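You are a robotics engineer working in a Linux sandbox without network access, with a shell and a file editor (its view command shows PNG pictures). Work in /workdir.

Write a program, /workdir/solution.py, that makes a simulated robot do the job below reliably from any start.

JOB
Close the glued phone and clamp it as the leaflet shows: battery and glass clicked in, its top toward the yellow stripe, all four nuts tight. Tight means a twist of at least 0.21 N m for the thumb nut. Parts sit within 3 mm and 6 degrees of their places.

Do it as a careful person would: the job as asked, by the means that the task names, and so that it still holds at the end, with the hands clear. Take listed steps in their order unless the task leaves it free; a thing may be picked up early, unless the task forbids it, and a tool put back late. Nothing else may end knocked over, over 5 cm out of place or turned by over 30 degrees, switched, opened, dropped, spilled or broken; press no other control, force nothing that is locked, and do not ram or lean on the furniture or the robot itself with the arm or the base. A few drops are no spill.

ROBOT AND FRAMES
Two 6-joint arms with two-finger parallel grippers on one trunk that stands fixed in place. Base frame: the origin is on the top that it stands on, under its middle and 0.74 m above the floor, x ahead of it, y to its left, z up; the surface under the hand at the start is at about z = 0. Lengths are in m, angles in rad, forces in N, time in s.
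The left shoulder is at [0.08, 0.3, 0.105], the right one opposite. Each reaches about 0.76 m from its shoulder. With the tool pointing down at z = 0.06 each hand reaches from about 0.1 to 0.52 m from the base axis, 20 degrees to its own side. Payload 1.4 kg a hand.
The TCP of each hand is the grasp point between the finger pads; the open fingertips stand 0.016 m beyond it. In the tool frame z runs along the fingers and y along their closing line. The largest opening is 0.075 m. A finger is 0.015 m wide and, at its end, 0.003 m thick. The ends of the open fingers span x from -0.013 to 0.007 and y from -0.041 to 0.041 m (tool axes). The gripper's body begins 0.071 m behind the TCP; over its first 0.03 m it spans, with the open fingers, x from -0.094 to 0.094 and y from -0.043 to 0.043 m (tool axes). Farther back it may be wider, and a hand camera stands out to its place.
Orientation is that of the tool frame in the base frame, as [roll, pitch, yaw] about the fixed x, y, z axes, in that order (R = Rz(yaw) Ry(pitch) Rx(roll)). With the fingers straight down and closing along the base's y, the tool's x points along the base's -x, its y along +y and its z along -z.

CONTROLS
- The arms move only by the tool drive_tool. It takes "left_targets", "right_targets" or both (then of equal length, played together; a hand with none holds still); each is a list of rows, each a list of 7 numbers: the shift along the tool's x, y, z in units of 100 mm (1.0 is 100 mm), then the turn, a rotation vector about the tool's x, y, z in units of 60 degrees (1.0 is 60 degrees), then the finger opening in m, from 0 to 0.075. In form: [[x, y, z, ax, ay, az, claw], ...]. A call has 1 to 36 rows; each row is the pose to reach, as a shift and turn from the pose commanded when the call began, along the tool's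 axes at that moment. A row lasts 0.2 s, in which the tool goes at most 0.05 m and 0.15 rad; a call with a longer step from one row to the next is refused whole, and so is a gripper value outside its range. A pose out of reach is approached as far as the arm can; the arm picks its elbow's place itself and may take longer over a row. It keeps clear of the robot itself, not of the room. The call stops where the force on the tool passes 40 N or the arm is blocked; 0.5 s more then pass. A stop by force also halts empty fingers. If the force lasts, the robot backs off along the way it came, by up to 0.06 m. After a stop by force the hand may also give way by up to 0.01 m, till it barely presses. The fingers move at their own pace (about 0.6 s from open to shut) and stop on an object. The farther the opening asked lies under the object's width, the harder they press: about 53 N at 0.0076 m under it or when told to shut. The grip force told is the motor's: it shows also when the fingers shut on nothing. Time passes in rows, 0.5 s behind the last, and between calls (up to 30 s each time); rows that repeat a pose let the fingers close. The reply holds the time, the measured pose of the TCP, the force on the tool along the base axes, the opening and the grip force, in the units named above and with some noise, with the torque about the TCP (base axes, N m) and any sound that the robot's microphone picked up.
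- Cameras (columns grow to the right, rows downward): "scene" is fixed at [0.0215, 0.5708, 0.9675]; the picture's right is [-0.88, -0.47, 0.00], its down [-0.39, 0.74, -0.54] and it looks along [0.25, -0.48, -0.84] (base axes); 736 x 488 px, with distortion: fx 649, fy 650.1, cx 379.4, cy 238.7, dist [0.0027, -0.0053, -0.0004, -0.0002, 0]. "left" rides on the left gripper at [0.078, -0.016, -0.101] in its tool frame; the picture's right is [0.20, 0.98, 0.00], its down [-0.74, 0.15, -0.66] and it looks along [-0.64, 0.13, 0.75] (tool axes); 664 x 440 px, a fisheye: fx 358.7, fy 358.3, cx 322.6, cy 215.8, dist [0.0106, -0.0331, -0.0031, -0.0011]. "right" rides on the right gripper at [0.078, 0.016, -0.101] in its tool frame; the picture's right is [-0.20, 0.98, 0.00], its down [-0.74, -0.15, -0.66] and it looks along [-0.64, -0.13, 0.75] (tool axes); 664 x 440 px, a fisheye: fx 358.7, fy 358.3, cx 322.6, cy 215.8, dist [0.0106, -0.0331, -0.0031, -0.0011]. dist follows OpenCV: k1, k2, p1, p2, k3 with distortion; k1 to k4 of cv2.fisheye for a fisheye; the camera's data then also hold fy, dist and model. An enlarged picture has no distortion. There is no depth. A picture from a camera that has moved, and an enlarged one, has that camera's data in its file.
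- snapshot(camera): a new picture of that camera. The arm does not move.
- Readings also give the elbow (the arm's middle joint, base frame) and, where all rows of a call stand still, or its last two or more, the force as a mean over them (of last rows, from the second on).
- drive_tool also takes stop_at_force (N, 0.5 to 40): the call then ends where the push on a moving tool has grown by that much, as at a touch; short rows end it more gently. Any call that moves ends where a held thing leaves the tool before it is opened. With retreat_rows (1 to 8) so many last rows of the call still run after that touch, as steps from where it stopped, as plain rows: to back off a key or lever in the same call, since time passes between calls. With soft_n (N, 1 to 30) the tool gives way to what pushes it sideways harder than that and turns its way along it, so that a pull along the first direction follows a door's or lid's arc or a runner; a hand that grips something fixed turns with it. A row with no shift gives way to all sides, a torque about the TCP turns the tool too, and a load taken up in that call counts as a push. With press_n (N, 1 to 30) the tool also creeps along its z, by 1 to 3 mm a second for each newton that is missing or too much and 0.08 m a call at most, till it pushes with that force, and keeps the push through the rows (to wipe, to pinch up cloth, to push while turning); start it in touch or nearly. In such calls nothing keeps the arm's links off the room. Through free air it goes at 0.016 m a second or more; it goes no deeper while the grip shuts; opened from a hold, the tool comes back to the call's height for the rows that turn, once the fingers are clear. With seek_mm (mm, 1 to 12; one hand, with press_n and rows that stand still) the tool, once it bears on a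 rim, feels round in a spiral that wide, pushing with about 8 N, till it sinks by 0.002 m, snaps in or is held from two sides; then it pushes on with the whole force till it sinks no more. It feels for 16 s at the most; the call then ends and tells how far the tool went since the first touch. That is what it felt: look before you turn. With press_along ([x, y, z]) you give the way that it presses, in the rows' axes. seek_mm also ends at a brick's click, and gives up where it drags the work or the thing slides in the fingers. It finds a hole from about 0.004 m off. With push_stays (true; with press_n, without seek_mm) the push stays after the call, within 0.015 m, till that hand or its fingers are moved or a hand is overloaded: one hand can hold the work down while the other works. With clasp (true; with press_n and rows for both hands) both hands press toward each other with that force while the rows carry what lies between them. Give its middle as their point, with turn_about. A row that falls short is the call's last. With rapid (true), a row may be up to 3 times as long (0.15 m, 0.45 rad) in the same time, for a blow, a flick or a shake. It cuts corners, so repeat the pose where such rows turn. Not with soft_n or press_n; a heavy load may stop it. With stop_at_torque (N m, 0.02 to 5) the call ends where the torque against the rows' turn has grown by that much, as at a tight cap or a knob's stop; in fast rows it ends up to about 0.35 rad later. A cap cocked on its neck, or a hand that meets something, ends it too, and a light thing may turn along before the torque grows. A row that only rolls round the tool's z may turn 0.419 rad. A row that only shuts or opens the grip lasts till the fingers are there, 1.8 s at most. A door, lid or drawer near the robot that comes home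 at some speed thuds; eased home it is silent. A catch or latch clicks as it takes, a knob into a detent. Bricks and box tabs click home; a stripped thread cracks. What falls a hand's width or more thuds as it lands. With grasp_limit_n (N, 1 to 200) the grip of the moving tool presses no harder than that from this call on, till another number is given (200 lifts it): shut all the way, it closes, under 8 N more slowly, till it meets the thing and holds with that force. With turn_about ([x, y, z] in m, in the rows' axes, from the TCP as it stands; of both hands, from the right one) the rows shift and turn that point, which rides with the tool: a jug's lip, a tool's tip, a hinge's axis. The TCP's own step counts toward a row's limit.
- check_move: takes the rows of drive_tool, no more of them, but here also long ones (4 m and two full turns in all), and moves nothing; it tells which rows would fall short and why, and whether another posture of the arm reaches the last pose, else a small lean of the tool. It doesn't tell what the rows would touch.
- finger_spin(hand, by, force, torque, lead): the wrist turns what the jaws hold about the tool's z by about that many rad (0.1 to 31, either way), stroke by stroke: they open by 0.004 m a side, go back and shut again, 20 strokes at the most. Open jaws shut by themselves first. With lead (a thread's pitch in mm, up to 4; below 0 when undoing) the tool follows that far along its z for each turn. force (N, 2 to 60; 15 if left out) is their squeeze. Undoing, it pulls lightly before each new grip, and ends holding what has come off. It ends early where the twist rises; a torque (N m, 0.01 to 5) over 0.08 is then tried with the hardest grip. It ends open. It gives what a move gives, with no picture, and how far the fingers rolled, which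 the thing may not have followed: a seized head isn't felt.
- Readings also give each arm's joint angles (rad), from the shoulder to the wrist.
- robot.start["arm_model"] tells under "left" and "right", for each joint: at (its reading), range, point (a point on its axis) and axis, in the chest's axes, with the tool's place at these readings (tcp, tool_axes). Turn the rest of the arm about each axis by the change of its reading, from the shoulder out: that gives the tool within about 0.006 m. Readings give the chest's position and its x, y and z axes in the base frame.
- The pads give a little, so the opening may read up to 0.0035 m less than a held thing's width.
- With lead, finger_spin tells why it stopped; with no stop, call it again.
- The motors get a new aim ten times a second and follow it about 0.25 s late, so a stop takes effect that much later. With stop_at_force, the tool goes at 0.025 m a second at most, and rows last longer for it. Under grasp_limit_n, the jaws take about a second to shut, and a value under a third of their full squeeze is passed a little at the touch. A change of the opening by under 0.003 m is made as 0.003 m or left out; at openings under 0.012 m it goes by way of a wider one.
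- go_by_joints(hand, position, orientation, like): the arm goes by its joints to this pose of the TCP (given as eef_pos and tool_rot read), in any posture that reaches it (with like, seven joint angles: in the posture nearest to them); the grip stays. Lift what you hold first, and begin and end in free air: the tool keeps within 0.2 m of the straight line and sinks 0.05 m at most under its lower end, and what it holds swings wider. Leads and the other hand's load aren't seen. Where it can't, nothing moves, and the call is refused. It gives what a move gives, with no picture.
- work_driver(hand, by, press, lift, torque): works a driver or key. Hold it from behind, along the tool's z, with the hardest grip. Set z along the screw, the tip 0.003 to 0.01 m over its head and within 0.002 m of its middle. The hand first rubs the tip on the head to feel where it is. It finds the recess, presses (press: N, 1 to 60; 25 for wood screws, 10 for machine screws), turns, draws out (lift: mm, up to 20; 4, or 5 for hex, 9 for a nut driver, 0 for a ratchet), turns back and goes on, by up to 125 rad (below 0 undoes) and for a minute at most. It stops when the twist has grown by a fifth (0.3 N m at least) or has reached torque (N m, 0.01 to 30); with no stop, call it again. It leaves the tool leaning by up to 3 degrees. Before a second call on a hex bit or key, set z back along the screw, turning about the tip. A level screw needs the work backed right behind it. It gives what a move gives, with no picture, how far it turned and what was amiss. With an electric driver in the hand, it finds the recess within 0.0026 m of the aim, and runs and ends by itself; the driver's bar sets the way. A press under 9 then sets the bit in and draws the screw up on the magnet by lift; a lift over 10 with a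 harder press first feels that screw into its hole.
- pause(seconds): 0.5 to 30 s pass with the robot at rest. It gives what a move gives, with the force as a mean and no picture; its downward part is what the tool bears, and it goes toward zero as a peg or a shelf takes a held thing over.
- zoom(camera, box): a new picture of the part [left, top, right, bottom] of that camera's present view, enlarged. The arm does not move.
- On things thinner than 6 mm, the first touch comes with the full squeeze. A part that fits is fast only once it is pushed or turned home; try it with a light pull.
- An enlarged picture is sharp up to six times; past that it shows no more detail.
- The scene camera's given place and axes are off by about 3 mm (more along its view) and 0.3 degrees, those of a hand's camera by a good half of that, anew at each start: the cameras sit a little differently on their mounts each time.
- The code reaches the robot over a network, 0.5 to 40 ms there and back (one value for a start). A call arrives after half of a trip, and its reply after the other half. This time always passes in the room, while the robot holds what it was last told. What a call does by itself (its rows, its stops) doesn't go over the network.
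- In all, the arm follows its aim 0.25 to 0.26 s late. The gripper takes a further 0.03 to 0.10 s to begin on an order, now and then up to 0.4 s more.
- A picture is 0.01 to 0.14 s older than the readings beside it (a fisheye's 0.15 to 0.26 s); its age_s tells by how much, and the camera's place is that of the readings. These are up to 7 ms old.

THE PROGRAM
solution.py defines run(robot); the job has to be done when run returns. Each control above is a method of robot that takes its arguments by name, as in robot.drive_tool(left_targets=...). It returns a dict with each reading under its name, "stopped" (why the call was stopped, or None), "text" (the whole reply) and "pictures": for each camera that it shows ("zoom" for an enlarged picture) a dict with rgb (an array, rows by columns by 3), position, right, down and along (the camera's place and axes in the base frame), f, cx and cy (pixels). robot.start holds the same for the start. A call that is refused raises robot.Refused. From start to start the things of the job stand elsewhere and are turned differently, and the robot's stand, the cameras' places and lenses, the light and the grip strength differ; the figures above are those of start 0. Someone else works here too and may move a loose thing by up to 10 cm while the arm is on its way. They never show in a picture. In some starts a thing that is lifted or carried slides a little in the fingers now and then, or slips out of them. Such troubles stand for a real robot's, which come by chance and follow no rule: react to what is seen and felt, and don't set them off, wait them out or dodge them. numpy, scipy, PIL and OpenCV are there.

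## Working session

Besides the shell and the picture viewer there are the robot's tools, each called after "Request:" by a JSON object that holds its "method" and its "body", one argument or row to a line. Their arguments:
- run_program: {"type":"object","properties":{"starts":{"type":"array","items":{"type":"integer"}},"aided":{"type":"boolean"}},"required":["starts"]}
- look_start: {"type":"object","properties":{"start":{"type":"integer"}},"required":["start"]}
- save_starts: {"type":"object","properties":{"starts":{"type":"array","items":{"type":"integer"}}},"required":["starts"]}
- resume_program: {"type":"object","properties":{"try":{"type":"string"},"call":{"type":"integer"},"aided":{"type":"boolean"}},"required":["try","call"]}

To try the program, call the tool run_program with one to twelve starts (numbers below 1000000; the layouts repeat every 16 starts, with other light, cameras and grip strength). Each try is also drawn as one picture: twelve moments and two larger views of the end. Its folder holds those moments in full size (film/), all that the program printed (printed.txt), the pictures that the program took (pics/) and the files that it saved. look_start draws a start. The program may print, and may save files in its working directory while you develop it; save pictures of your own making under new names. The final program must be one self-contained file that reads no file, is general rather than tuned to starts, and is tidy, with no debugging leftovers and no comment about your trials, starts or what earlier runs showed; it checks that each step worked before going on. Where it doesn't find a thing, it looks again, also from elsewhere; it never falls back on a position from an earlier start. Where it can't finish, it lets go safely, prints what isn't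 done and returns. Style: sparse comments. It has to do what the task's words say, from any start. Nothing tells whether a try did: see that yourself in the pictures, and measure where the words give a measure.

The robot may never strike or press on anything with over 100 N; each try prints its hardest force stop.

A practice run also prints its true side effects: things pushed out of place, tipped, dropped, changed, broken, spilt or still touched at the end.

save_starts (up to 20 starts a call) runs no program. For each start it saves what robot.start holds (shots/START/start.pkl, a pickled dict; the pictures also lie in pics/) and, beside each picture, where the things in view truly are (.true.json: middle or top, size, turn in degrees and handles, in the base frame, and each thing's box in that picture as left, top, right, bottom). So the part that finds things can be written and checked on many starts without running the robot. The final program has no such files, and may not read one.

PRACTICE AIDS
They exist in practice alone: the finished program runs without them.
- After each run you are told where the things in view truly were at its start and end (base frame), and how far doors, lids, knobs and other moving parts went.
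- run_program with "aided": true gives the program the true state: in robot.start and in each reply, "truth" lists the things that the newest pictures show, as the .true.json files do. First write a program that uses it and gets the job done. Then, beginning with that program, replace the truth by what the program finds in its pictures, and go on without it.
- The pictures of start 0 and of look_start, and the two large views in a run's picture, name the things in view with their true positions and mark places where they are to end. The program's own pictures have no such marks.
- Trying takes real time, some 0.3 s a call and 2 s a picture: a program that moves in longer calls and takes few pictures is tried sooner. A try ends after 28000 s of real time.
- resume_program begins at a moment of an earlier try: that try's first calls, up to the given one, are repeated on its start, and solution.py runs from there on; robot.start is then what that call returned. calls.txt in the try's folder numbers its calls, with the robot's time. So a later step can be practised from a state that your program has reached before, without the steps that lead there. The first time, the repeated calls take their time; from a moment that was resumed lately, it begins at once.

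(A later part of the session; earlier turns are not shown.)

View /workdir/pics/m0.png

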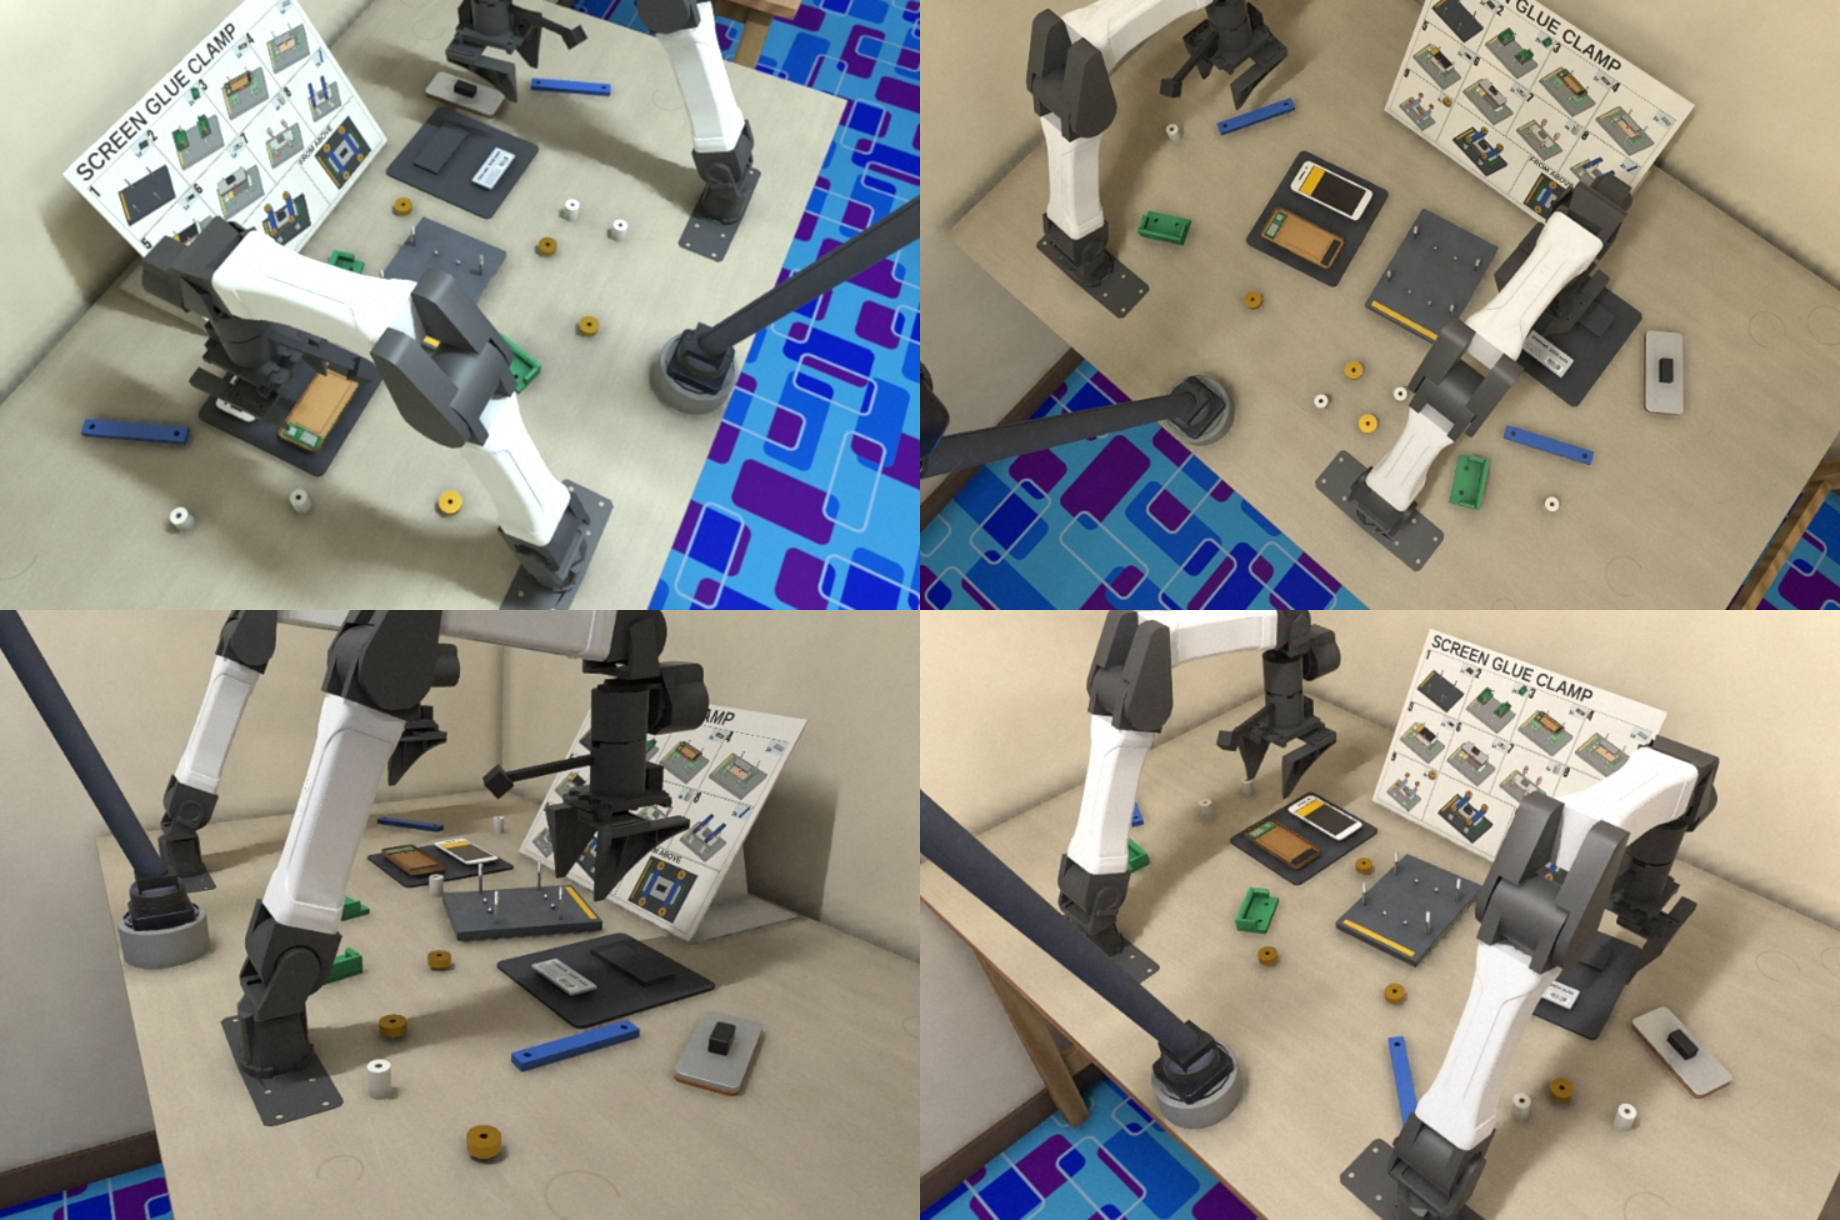

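View /workdir/pics/m1.png

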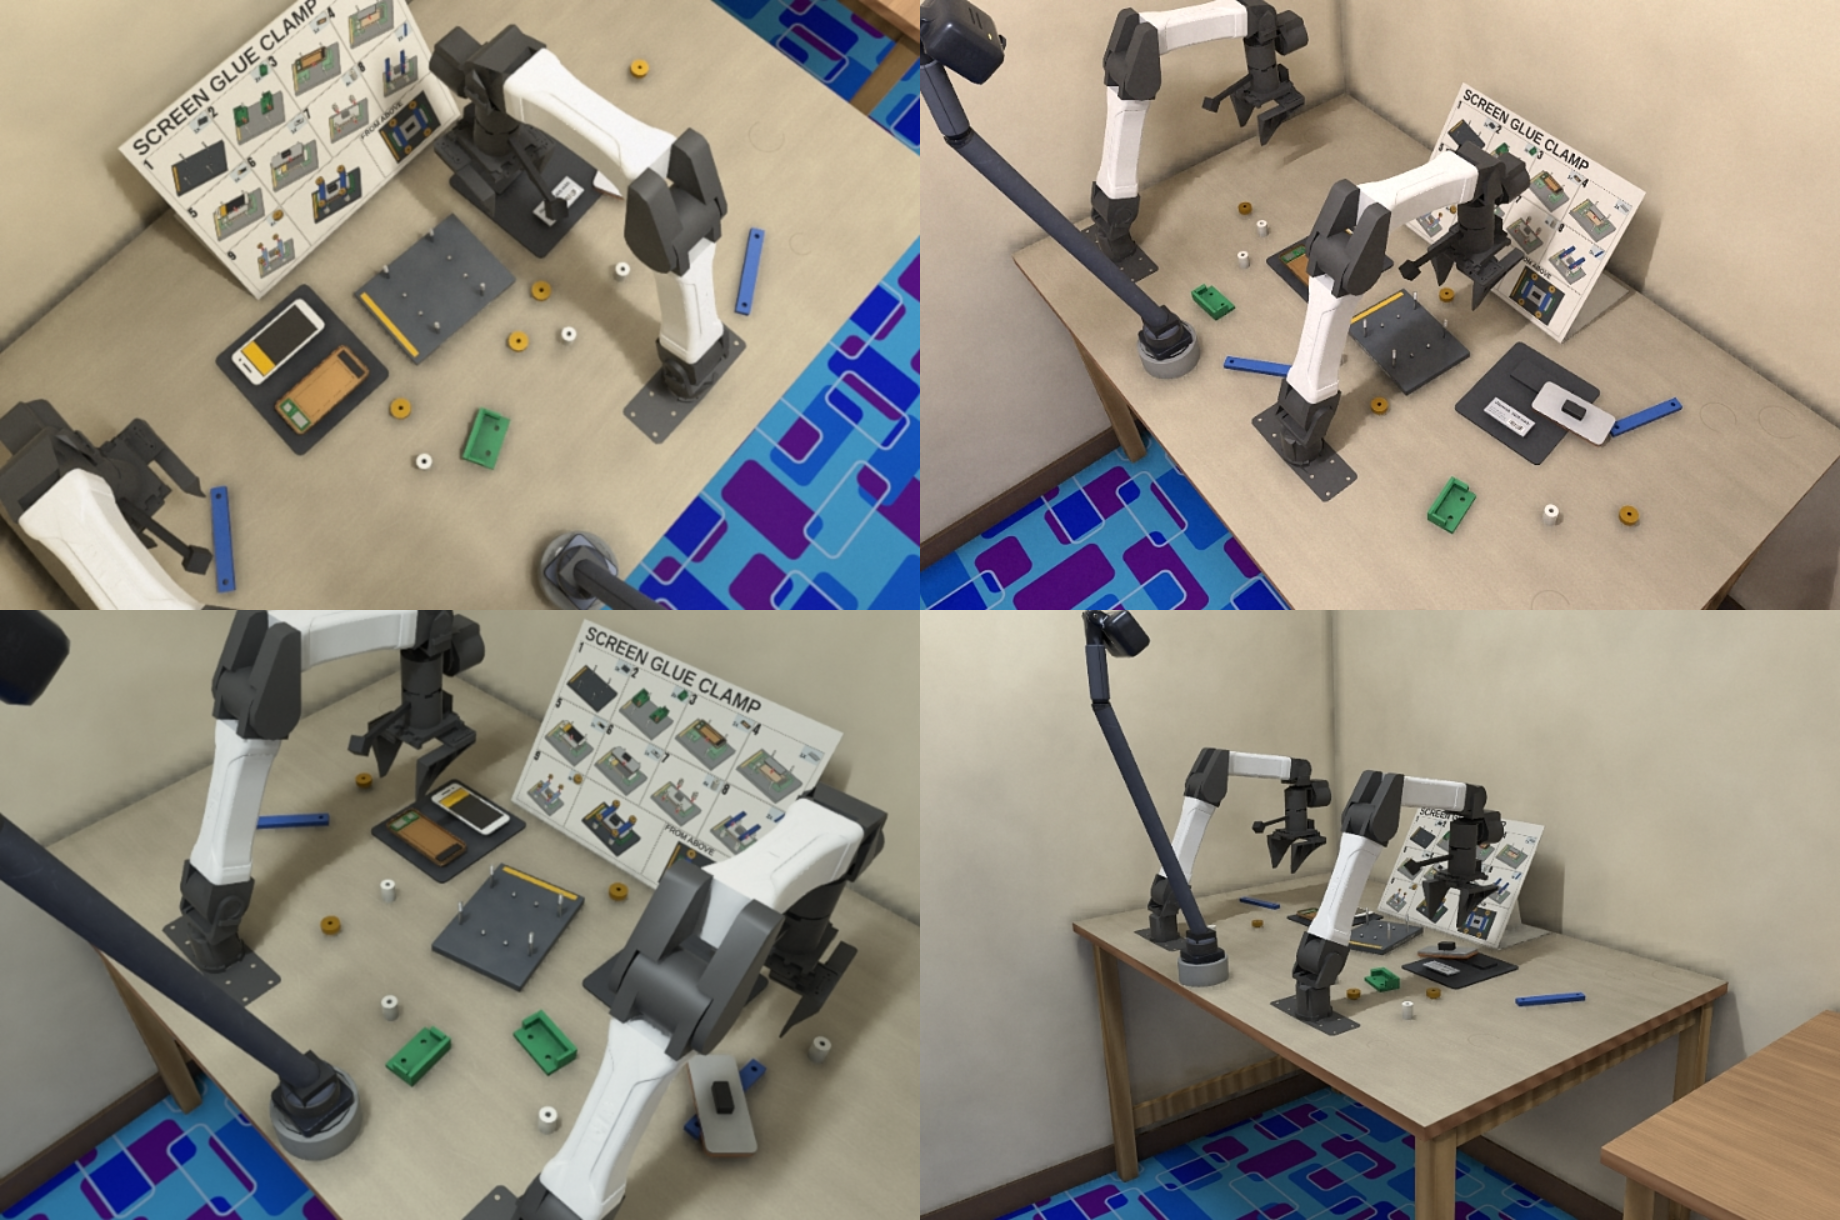

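View /workdir/pics/m2.png

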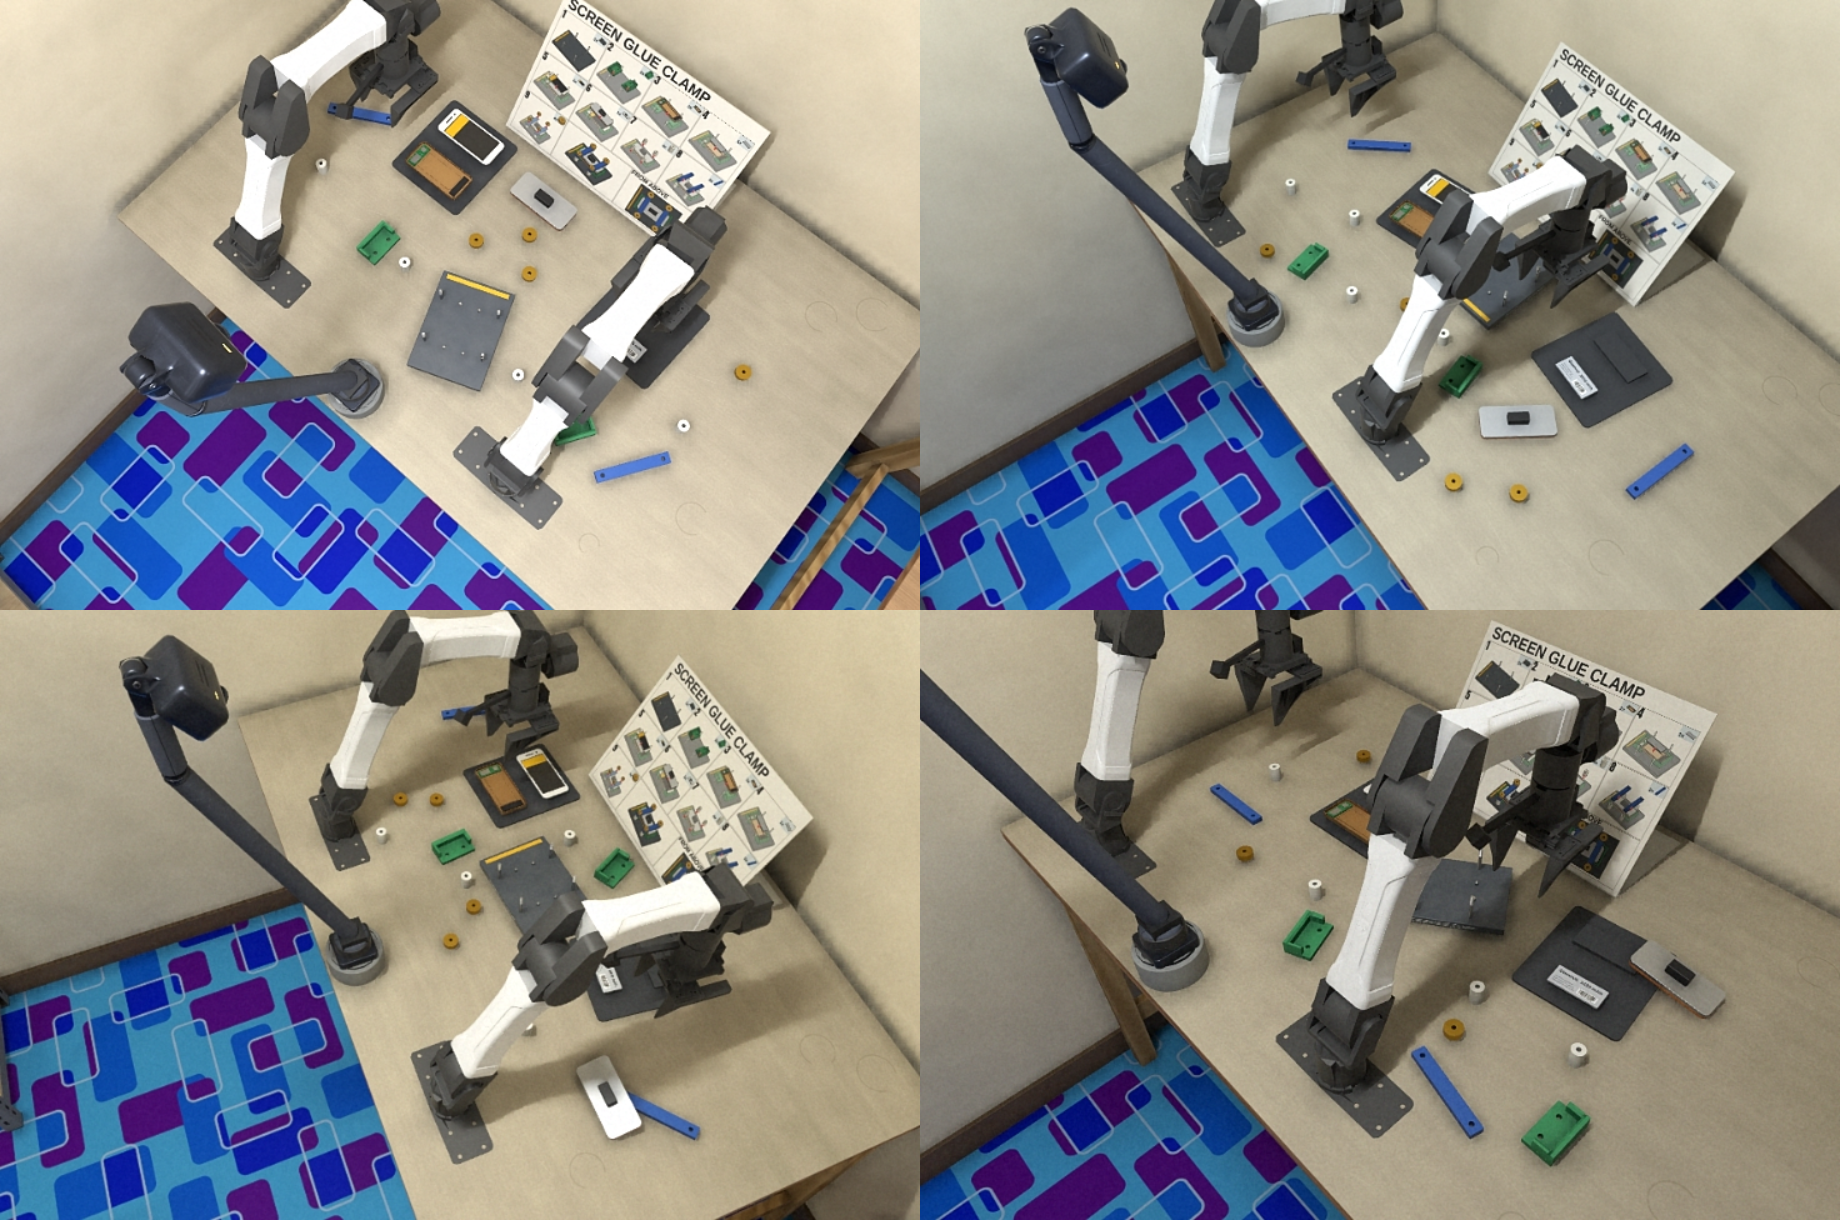

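View /workdir/pics/m3.png

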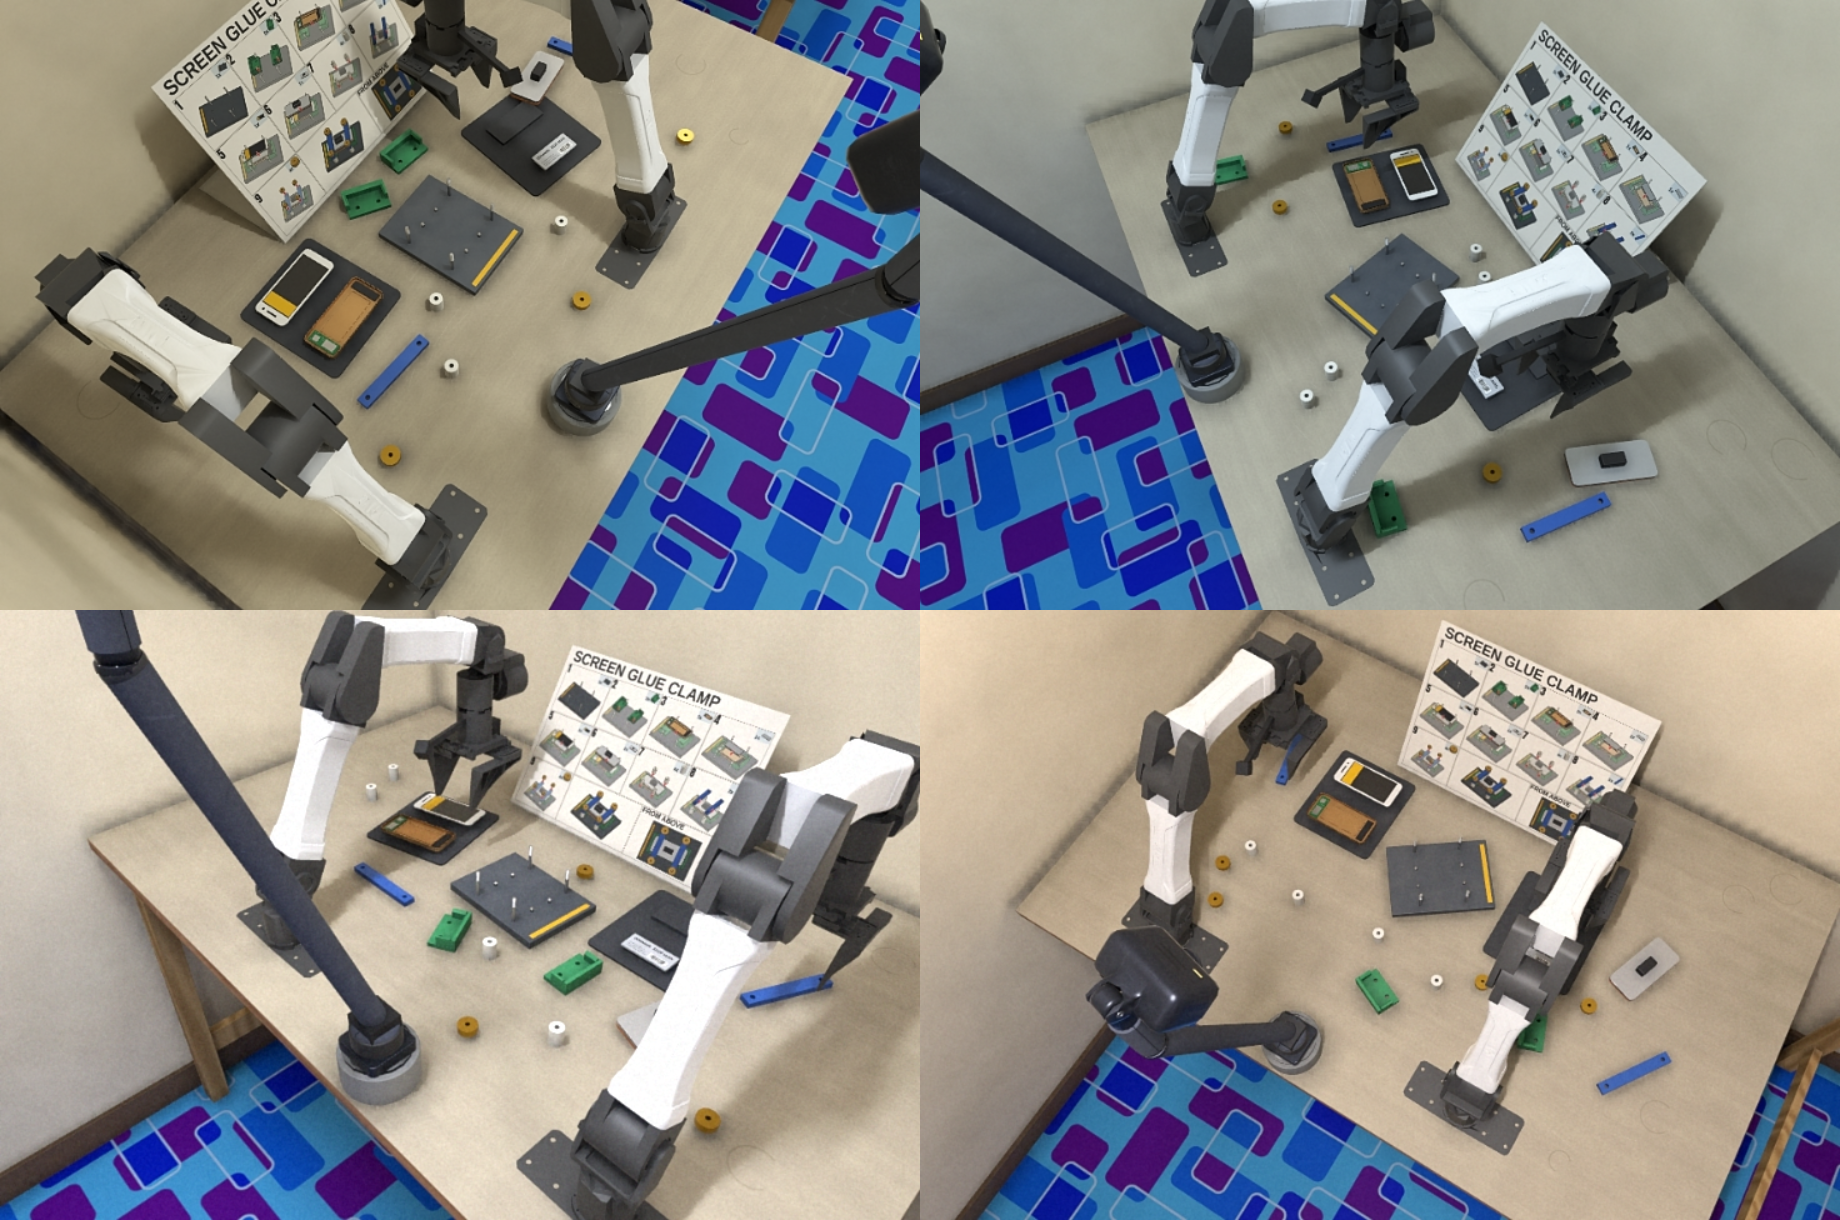

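```bash
cd /workdir; cat > solution.py <<'E'
import numpy as np, cv2, json
def run(robot):
    def z(name,box):
        r=robot.zoom(camera="scene",box=box)
        p=r['pictures']['zoom']
        print(name,p['rgb'].shape,{k:v for k,v in p.items() if k!='rgb'}, r['t'])
        cv2.imwrite(name+'.png',p['rgb'][...,::-1])
        print(r['text'])
    z('a',[400,10,640,230])
    z('b',[420,40,540,120])
    z('c',[510,60,630,140])
    z('d',[410,90,530,170])
    z('e',[490,110,610,190])
    z('f',[480,150,600,230])
    z('g',[350,180,480,280])
    z('h',[280,130,410,215])
    print({k:v for k,v in robot.start.items() if k in('truth',)})
E
```

```text
(no output)
```

Request:
{"method": "run_program", "body": {
  "starts": [14],
  "aided": true
}}

```text
start 14: the program crashed; ended at 0 s after 1 calls; force stops 0; side effects: none; picture: runs/002_start14/film.png
truly, at the start (base frame, m): clamp base middle [0.372, 0.115, 0.03], turned 85.0 degrees; end cradle middle [0.236, 0.134, 0.011], turned -64.0 degrees; end cradle middle [0.3, -0.052, 0.011], turned -94.0 degrees; stop sleeve middle [0.479, 0.569, 0.014], turned -5.0 degrees; stop sleeve middle [0.398, 0.535, 0.014], turned 109.0 degrees; stop sleeve middle [0.191, -0.116, 0.014], turned -32.0 degrees; stop sleeve middle [0.245, 0.059, 0.014], turned 156.0 degrees; clamp bar middle [0.239, 0.299, 0.005], turned 0.0 degrees; clamp bar middle [0.485, -0.276, 0.005], turned -116.0 degrees; glued phone middle [0.37, 0.366, 0.016], turned -77.0 degrees; pressure pad middle [0.32, -0.196, 0.016], turned 162.0 degrees; thumb nut middle [0.497, 0.089, 0.008], turned -94.0 degrees; thumb nut middle [0.185, 0.451, 0.008], turned -62.0 degrees; thumb nut middle [0.122, -0.026, 0.008], turned -52.0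 degrees; thumb nut middle [0.22, -0.318, 0.008], turned -36.0 degrees; slim battery pack middle [0.406, -0.105, 0.014], turned -90.0 degrees
truly, at the end (base frame, m): clamp base middle [0.372, 0.115, 0.03], turned 85.0 degrees; end cradle middle [0.236, 0.134, 0.011], turned -64.0 degrees; end cradle middle [0.3, -0.052, 0.011], turned -94.0 degrees; stop sleeve middle [0.479, 0.569, 0.014], turned -5.0 degrees; stop sleeve middle [0.398, 0.535, 0.014], turned 109.0 degrees; stop sleeve middle [0.191, -0.116, 0.014], turned -32.0 degrees; stop sleeve middle [0.245, 0.059, 0.014], turned 156.0 degrees; clamp bar middle [0.239, 0.299, 0.005], turned 0.0 degrees; clamp bar middle [0.485, -0.276, 0.005], turned -116.0 degrees; glued phone middle [0.37, 0.366, 0.016], turned -77.0 degrees; pressure pad middle [0.32, -0.196, 0.016], turned 162.0 degrees; thumb nut middle [0.497, 0.089, 0.008], turned -94.0 degrees; thumb nut middle [0.185, 0.451, 0.008], turned -62.0 degrees; thumb nut middle [0.122, -0.026, 0.008], turned -52.0 degrees; thumb nut middle [0.22, -0.318, 0.008], turned -36.0 degrees; slim battery pack middle [0.406, -0.105, 0.014], turned -90.0 degrees
Traceback (most recent call last):
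  File "solution.py", line 9, in run
    z('a',[400,10,640,230])
    ~^^^^^^^^^^^^^^^^^^^^^^
  File "solution.py", line 6, in z
    print(name,p['rgb'].shape,{k:v for k,v in p.items() if k!='rgb'}, r['t'])
                                                                      ~^^^^^
KeyError: 't'
```

```bash
cd /workdir; sed -i "s/, r\['t'\])/, r.keys())/" solution.py; ls runs/002_start14
```

```text
calls.txt
film
film.png
pics
printed.txt
solution.py
```

Request:
{"method": "run_program", "body": {
  "starts": [14],
  "aided": true
}}

```text
start 14: the program ran to its end; ended at 0 s after 8 calls; force stops 0; side effects: none; picture: runs/003_start14/film.png
truly, at the start (base frame, m): clamp base middle [0.372, 0.115, 0.03], turned 85.0 degrees; end cradle middle [0.236, 0.134, 0.011], turned -64.0 degrees; end cradle middle [0.3, -0.052, 0.011], turned -94.0 degrees; stop sleeve middle [0.479, 0.569, 0.014], turned -5.0 degrees; stop sleeve middle [0.398, 0.535, 0.014], turned 109.0 degrees; stop sleeve middle [0.191, -0.116, 0.014], turned -32.0 degrees; stop sleeve middle [0.245, 0.059, 0.014], turned 156.0 degrees; clamp bar middle [0.239, 0.299, 0.005], turned 0.0 degrees; clamp bar middle [0.485, -0.276, 0.005], turned -116.0 degrees; glued phone middle [0.37, 0.366, 0.016], turned -77.0 degrees; pressure pad middle [0.32, -0.196, 0.016], turned 162.0 degrees; thumb nut middle [0.497, 0.089, 0.008], turned -94.0 degrees; thumb nut middle [0.185, 0.451, 0.008], turned -62.0 degrees; thumb nut middle [0.122, -0.026, 0.008], turned -52.0 degrees; thumb nut middle [0.22, -0.318, 0.008], turned -36.0 degrees; slim battery pack middle [0.406, -0.105, 0.014], turned -90.0 degrees
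truly, at the end (base frame, m): clamp base middle [0.372, 0.115, 0.03], turned 85.0 degrees; end cradle middle [0.236, 0.134, 0.011], turned -64.0 degrees; end cradle middle [0.3, -0.052, 0.011], turned -94.0 degrees; stop sleeve middle [0.479, 0.569, 0.014], turned -5.0 degrees; stop sleeve middle [0.398, 0.535, 0.014], turned 109.0 degrees; stop sleeve middle [0.191, -0.116, 0.014], turned -32.0 degrees; stop sleeve middle [0.245, 0.059, 0.014], turned 156.0 degrees; clamp bar middle [0.239, 0.299, 0.005], turned 0.0 degrees; clamp bar middle [0.485, -0.276, 0.005], turned -116.0 degrees; glued phone middle [0.37, 0.366, 0.016], turned -77.0 degrees; pressure pad middle [0.32, -0.196, 0.016], turned 162.0 degrees; thumb nut middle [0.497, 0.089, 0.008], turned -94.0 degrees; thumb nut middle [0.185, 0.451, 0.008], turned -62.0 degrees; thumb nut middle [0.122, -0.026, 0.008], turned -52.0 degrees; thumb nut middle [0.22, -0.318, 0.008], turned -36.0 degrees; slim battery pack middle [0.406, -0.105, 0.014], turned -90.0 degrees
 array([ 0.5423,  0.5646, -0.6222]), 'f': 3353.2, 'cx': 562.5, 'cy': 616.9, 'age_s': 0.088} dict_keys(['stopped', 'text', '5.66 times; it has an f, cx and cy of its own', 'truth', 'pictures'])
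5.66 times; it has an f, cx and cy of its own
{'truth': [{'name': 'clamp base', 'centre': [0.372, 0.115, 0.03], 'size': [0.19, 0.14, 0.06], 'yaw': 85.0, 'tilt': 0, 'foot_top_z': [0.0, 0.061]}, {'name': 'end cradle', 'centre': [0.236, 0.134, 0.011], 'size': [0.044, 0.072, 0.022], 'yaw': -64.0, 'tilt': 0, 'foot_top_z': [0.0, 0.023]}, {'name': 'end cradle', 'centre': [0.3, -0.052, 0.011], 'size': [0.044, 0.072, 0.022], 'yaw': -94.0, 'tilt': 0, 'foot_top_z': [0.0, 0.023]}, {'name': 'stop sleeve', 'centre': [0.479, 0.569, 0.014], 'size': [0.02, 0.02, 0.028], 'yaw': -5.0, 'tilt': 0, 'foot_top_z': [0.0, 0.028]}, {'name': 'stop sleeve', 'centre': [0.398, 0.535, 0.014], 'size': [0.02, 0.02, 0.028], 'yaw': 109.0, 'tilt': 0, 'foot_top_z': [0.0, 0.028]}, {'name': 'stop sleeve', 'centre': [0.191, -0.116, 0.014], 'size': [0.02, 0.02, 0.028], 'yaw': -32.0, 'tilt': 0, 'foot_top_z': [0.0, 0.028]}, {'name': 'stop sleeve', 'centre': [0.245, 0.059, 0.014], 'size': [0.02, 0.02, 0.028], 'yaw': 156.0, 'tilt': 0, 'foot_top_z': [0.0, 0.028]}, {'name': 'clamp bar', 'centre': [0.239, 0.299, 0.005], 'size': [0.02, 0.134, 0.01], 'yaw': 0.0, 'tilt': 0, 'foot_top_z': [0.0, 0.01]}, {'name': 'clamp bar', 'centre': [0.485, -0.276, 0.005], 'size': [0.02, 0.134, 0.01], 'yaw': -116.0, 'tilt': 0, 'foot_top_z': [0.0, 0.01]}, {'name': 'glued phone', 'centre': [0.37, 0.366, 0.016], 'size': [0.128, 0.058, 0.007], 'yaw': -77.0, 'tilt': 0, 'foot_top_z': [0.012, 0.019]}, {'name': 'pressure pad', 'centre': [0.32, -0.196, 0.016], 'size': [0.127, 0.057, 0.026], 'yaw': 162.0, 'tilt': 4, 'foot_top_z': [0.0, 0.032]}, {'name': 'thumb nut', 'centre': [0.497, 0.089, 0.008], 'size': [0.028, 0.028, 0.015], 'yaw': -94.0, 'tilt': 0, 'foot_top_z': [0.0, 0.015]}, {'name': 'thumb nut', 'centre': [0.185, 0.451, 0.008], 'size': [0.028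, 0.028, 0.015], 'yaw': -62.0, 'tilt': 0, 'foot_top_z': [0.0, 0.015]}, {'name': 'thumb nut', 'centre': [0.122, -0.026, 0.008], 'size': [0.028, 0.028, 0.015], 'yaw': -52.0, 'tilt': 0, 'foot_top_z': [0.0, 0.015]}, {'name': 'thumb nut', 'centre': [0.22, -0.318, 0.008], 'size': [0.028, 0.028, 0.015], 'yaw': -36.0, 'tilt': 0, 'foot_top_z': [0.0, 0.015]}, {'name': 'slim battery pack', 'centre': [0.406, -0.105, 0.014], 'size': [0.078, 0.034, 0.004], 'yaw': -90.0, 'tilt': 0, 'foot_top_z': [0.012, 0.016]}]}
```

```bash
cd /workdir; ls runs/003_start14 runs/003_start14/*/; head -c 1500 runs/003_start14/printed.txt; cd runs/003_start14; python3 -c "
import cv2,numpy as np
ims=[cv2.resize(cv2.imread(n+'.png'),(900,600)) for n in 'bcde']
cv2.imwrite('/workdir/pics/l1.png',np.vstack([np.hstack(ims[:2]),np.hstack(ims[2:])]))
ims=[cv2.resize(cv2.imread(n+'.png'),(900,600)) for n in 'afgh']
cv2.imwrite('/workdir/pics/l2.png',np.vstack([np.hstack(ims[:2]),np.hstack(ims[2:])]))
"
```

```text
runs/003_start14:
a.png
b.png
c.png
calls.txt
d.png
e.png
f.png
film
film.png
g.png
h.png
pics
printed.txt
solution.py

runs/003_start14/film/:
00_0s.png
01_0s.png
02_0s.png
03_0s.png
04_0s.png
05_0s.png
06_0s.png
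07_0s.png
08_0s.png
09_0s.png
10_0s.png
11_0s.png

runs/003_start14/pics/:
000_left.json
000_left.png
000_right.json
000_right.png
000_scene.json
000_scene.png
001_zoom.json
001_zoom.png
002_zoom.json
002_zoom.png
003_zoom.json
003_zoom.png
004_zoom.json
004_zoom.png
005_zoom.json
005_zoom.png
006_zoom.json
006_zoom.png
007_zoom.json
007_zoom.png
008_zoom.json
008_zoom.png
a (486, 736, 3) {'position': array([-0.3211, -0.5009,  0.7206]), 'right': array([ 0.7212, -0.6927,  0.    ]), 'down': array([-0.431 , -0.4488, -0.7828]), 'along': array([ 0.5423,  0.5646, -0.6222]), 'f': 1312.6, 'cx': 56.3, 'cy': 505.5, 'age_s': 0.066} dict_keys(['stopped', 'text', '2.22 times; it has an f, cx and cy of its own', 'truth', 'pictures'])
2.22 times; it has an f, cx and cy of its own
b (486, 736, 3) {'position': array([-0.3211, -0.5009,  0.7206]), 'right': array([ 0.7212, -0.6927,  0.    ]), 'down': array([-0.431 , -0.4488, -0.7828]), 'along': array([ 0.5423,  0.5646, -0.6222]), 'f': 3613.1, 'cx': -245.6, 'cy': 1208.9, 'age_s': 0.05} dict_keys(['stopped', 'text', '6.10 times; it has an f, cx and cy of its own', 'truth', 'pictures'])
6.10 times; it has an f, cx and cy of its own
c (486, 736, 3) {'position': array([-0.3211, -0.5009,  0.7206]), 'right': array([ 0.7212, -0.6927,  0.    ]), 'down': array([-0.431 , -0.4488, -0.7828]), 'along': array([ 0.5423,  0.5646, -0.6222]), 'f': 3609.4, 'cx': -793.3, 'cy': 1086.4, 'age_s': 0.053} dict_keys(['stopped', 'text', '6.09 times; it has an f, cx and cy of its own', 'truth', 'pictures'])
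6.09 times; it has an f, cx and cy of its own
d (486, 736, 3) {'position': array([-0.3211, -0.5009,  0.7206]), 'right': array([ 0.7212, -0.6927,  0.    ]), 'down': array([-0.431 , -0.4488, -0.7828]), 'along': array([ 0.5423,  0.5646, -0.6222]), 'f': 3609.4, 'cx': -184.2, 'cy': 903.8, 'age_s': 0.047} dict_keys(['stopped', 'text', '6.09 time
```

View /workdir/pics/l1.png

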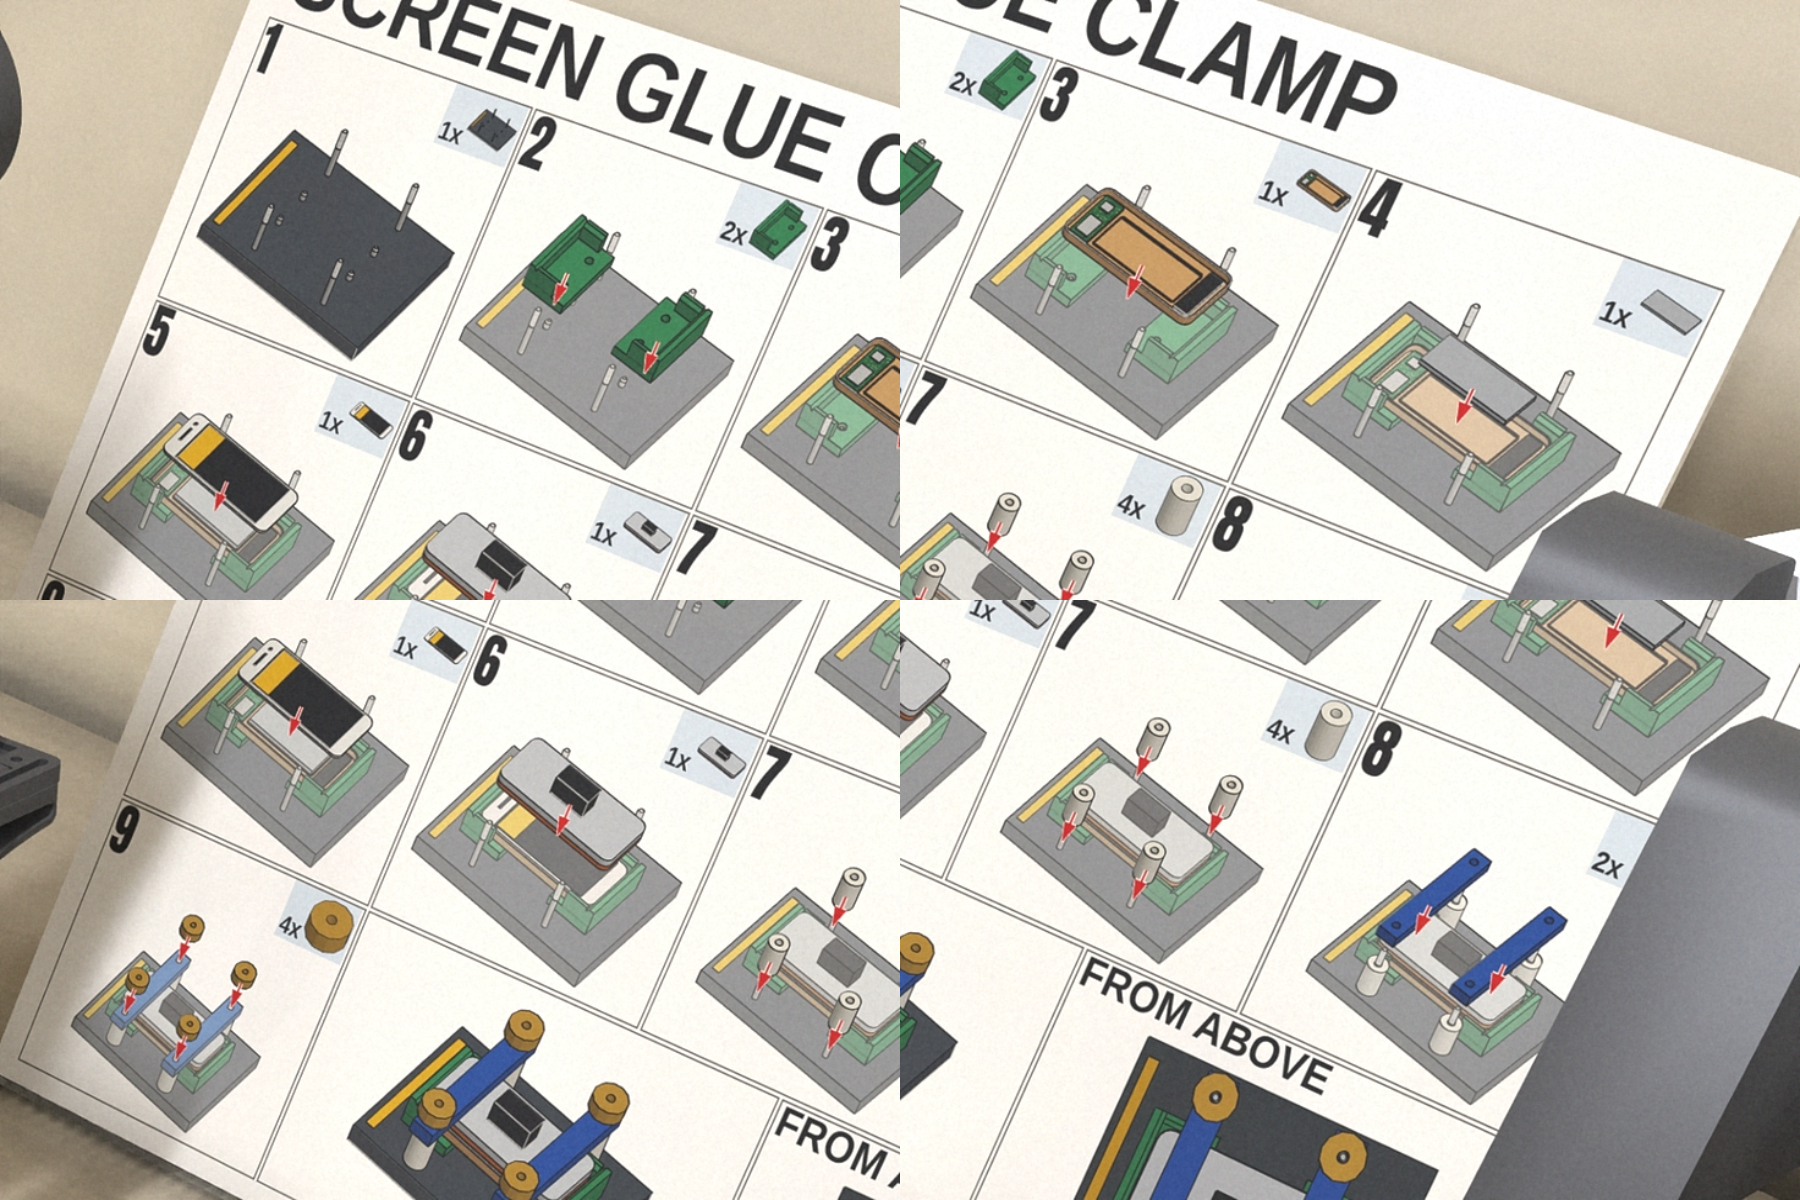

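View /workdir/pics/l2.png

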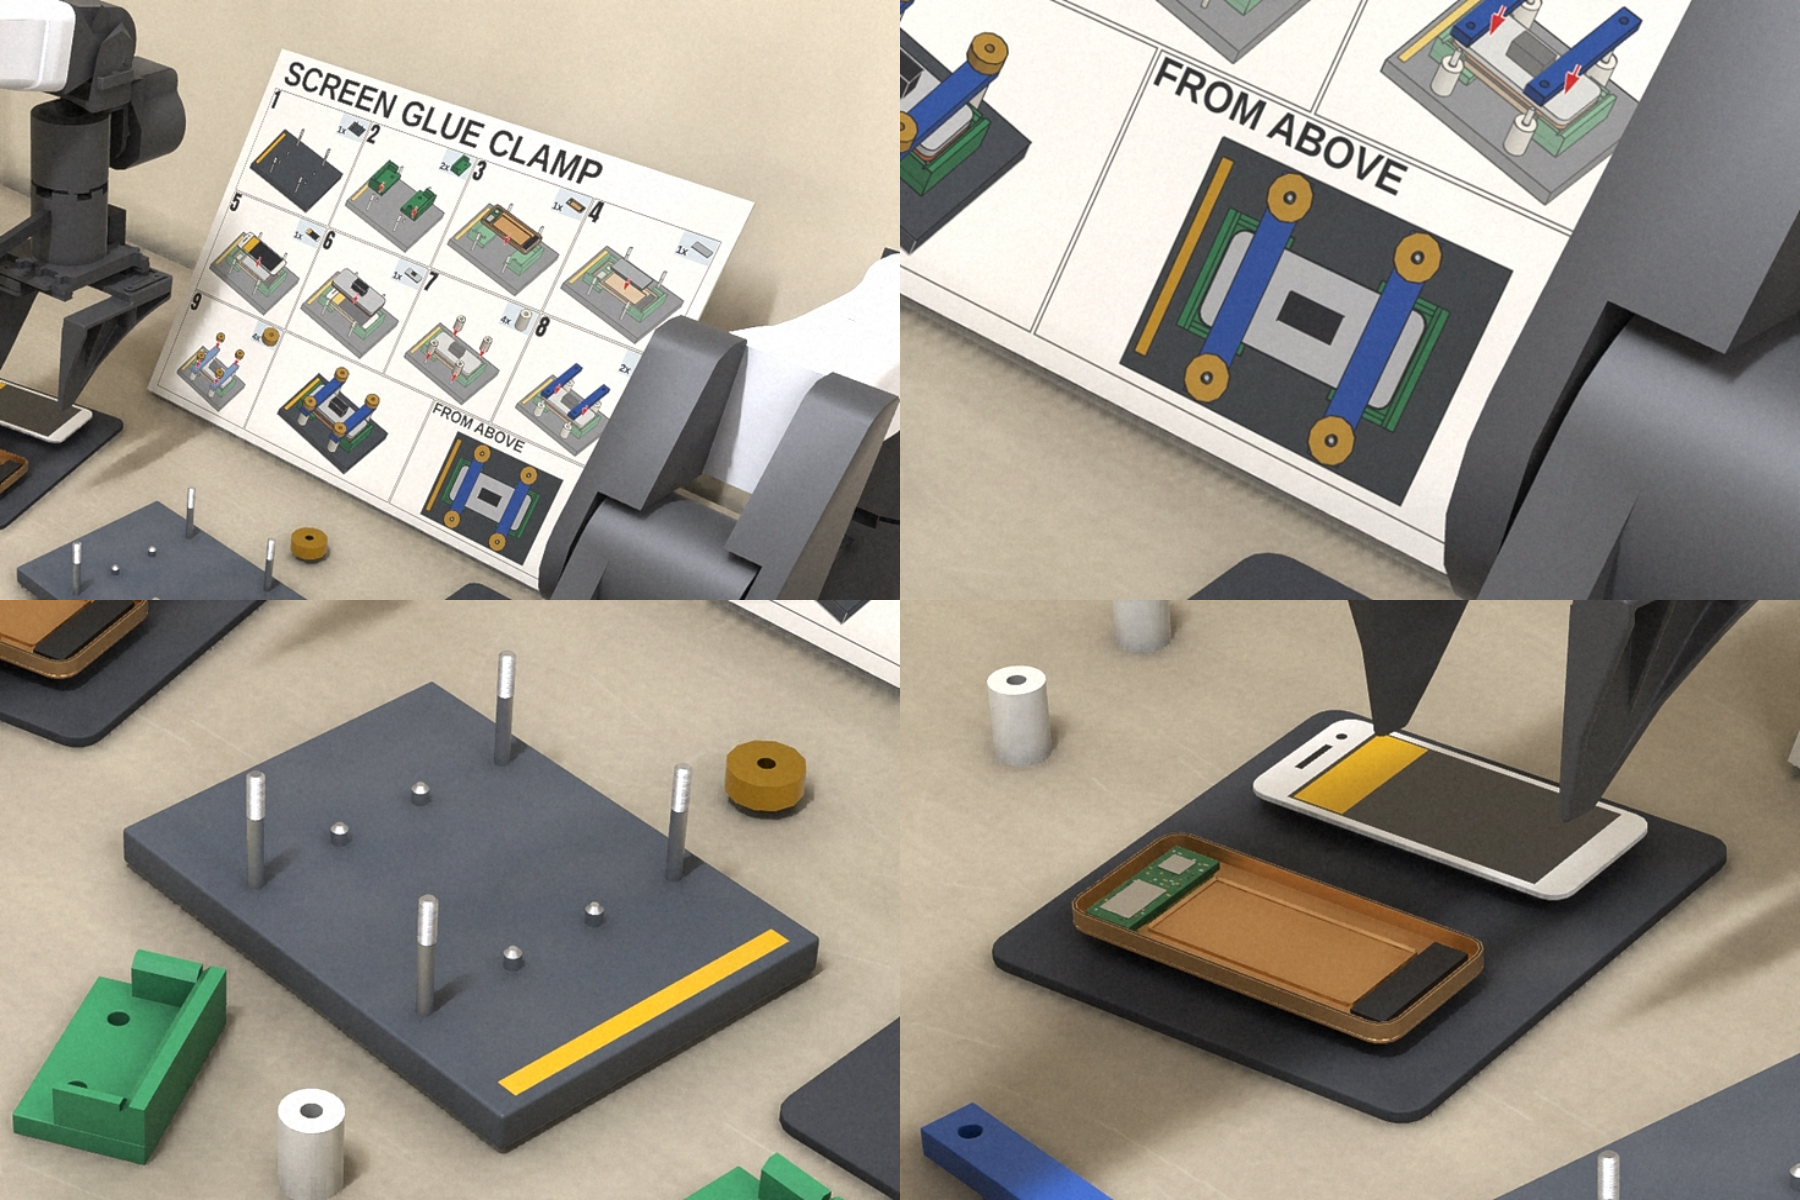

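```bash
cd /workdir; cat > solution.py <<'E'
import numpy as np, cv2, json, time, pickle
from scipy.spatial.transform import Rotation as Rot
def run(robot):
    log=[]
    def call(name,**k):
        t=time.time(); r=getattr(robot,name)(**k); dt=time.time()-t
        log.append((name,k,{a:b for a,b in r.items() if a!='pictures'},dt))
        print(name,round(dt,2),list(r.get('pictures',{}).keys()), r.get('t'), r.get('left_eef_pos'), r.get('left_tool_rot'), r.get('left_joint angles'), r.get('left_wrist_force'))
        return r
    r=call('drive_tool',left_targets=[[0,0,0,0,0,0,0.075]])
    print(r['text']); print(r.keys())
    r=call('check_move',left_targets=[[-1,0,0,0,0,0,0.075],[-2,0,0,0,0,0,0.075],[-3,0,0,0,0,0,0.075]])
    print(r['text'])
    r=call('pause',seconds=1)
    print(r['text'])
    for ax in range(3):
        for s in [1]*8+[-1]*8:
            v=[0,0,0,0,0,0,0.075]; v[ax]=0.01*s
            call('drive_tool',left_targets=[v])
    r=call('snapshot',camera='left'); print(r['text'])
    r=call('zoom',camera='left',box=[200,100,460,272]); print(r['text'], {k:v for k,v in r['pictures']['zoom'].items() if k!='rgb'})
    call('drive_tool',left_targets=[[0,0,-0.02*i,0,0,0,0.075] for i in range(1,37)])
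    pickle.dump(log,open('log.pkl','wb'))
E
```

```text
(no output)
```

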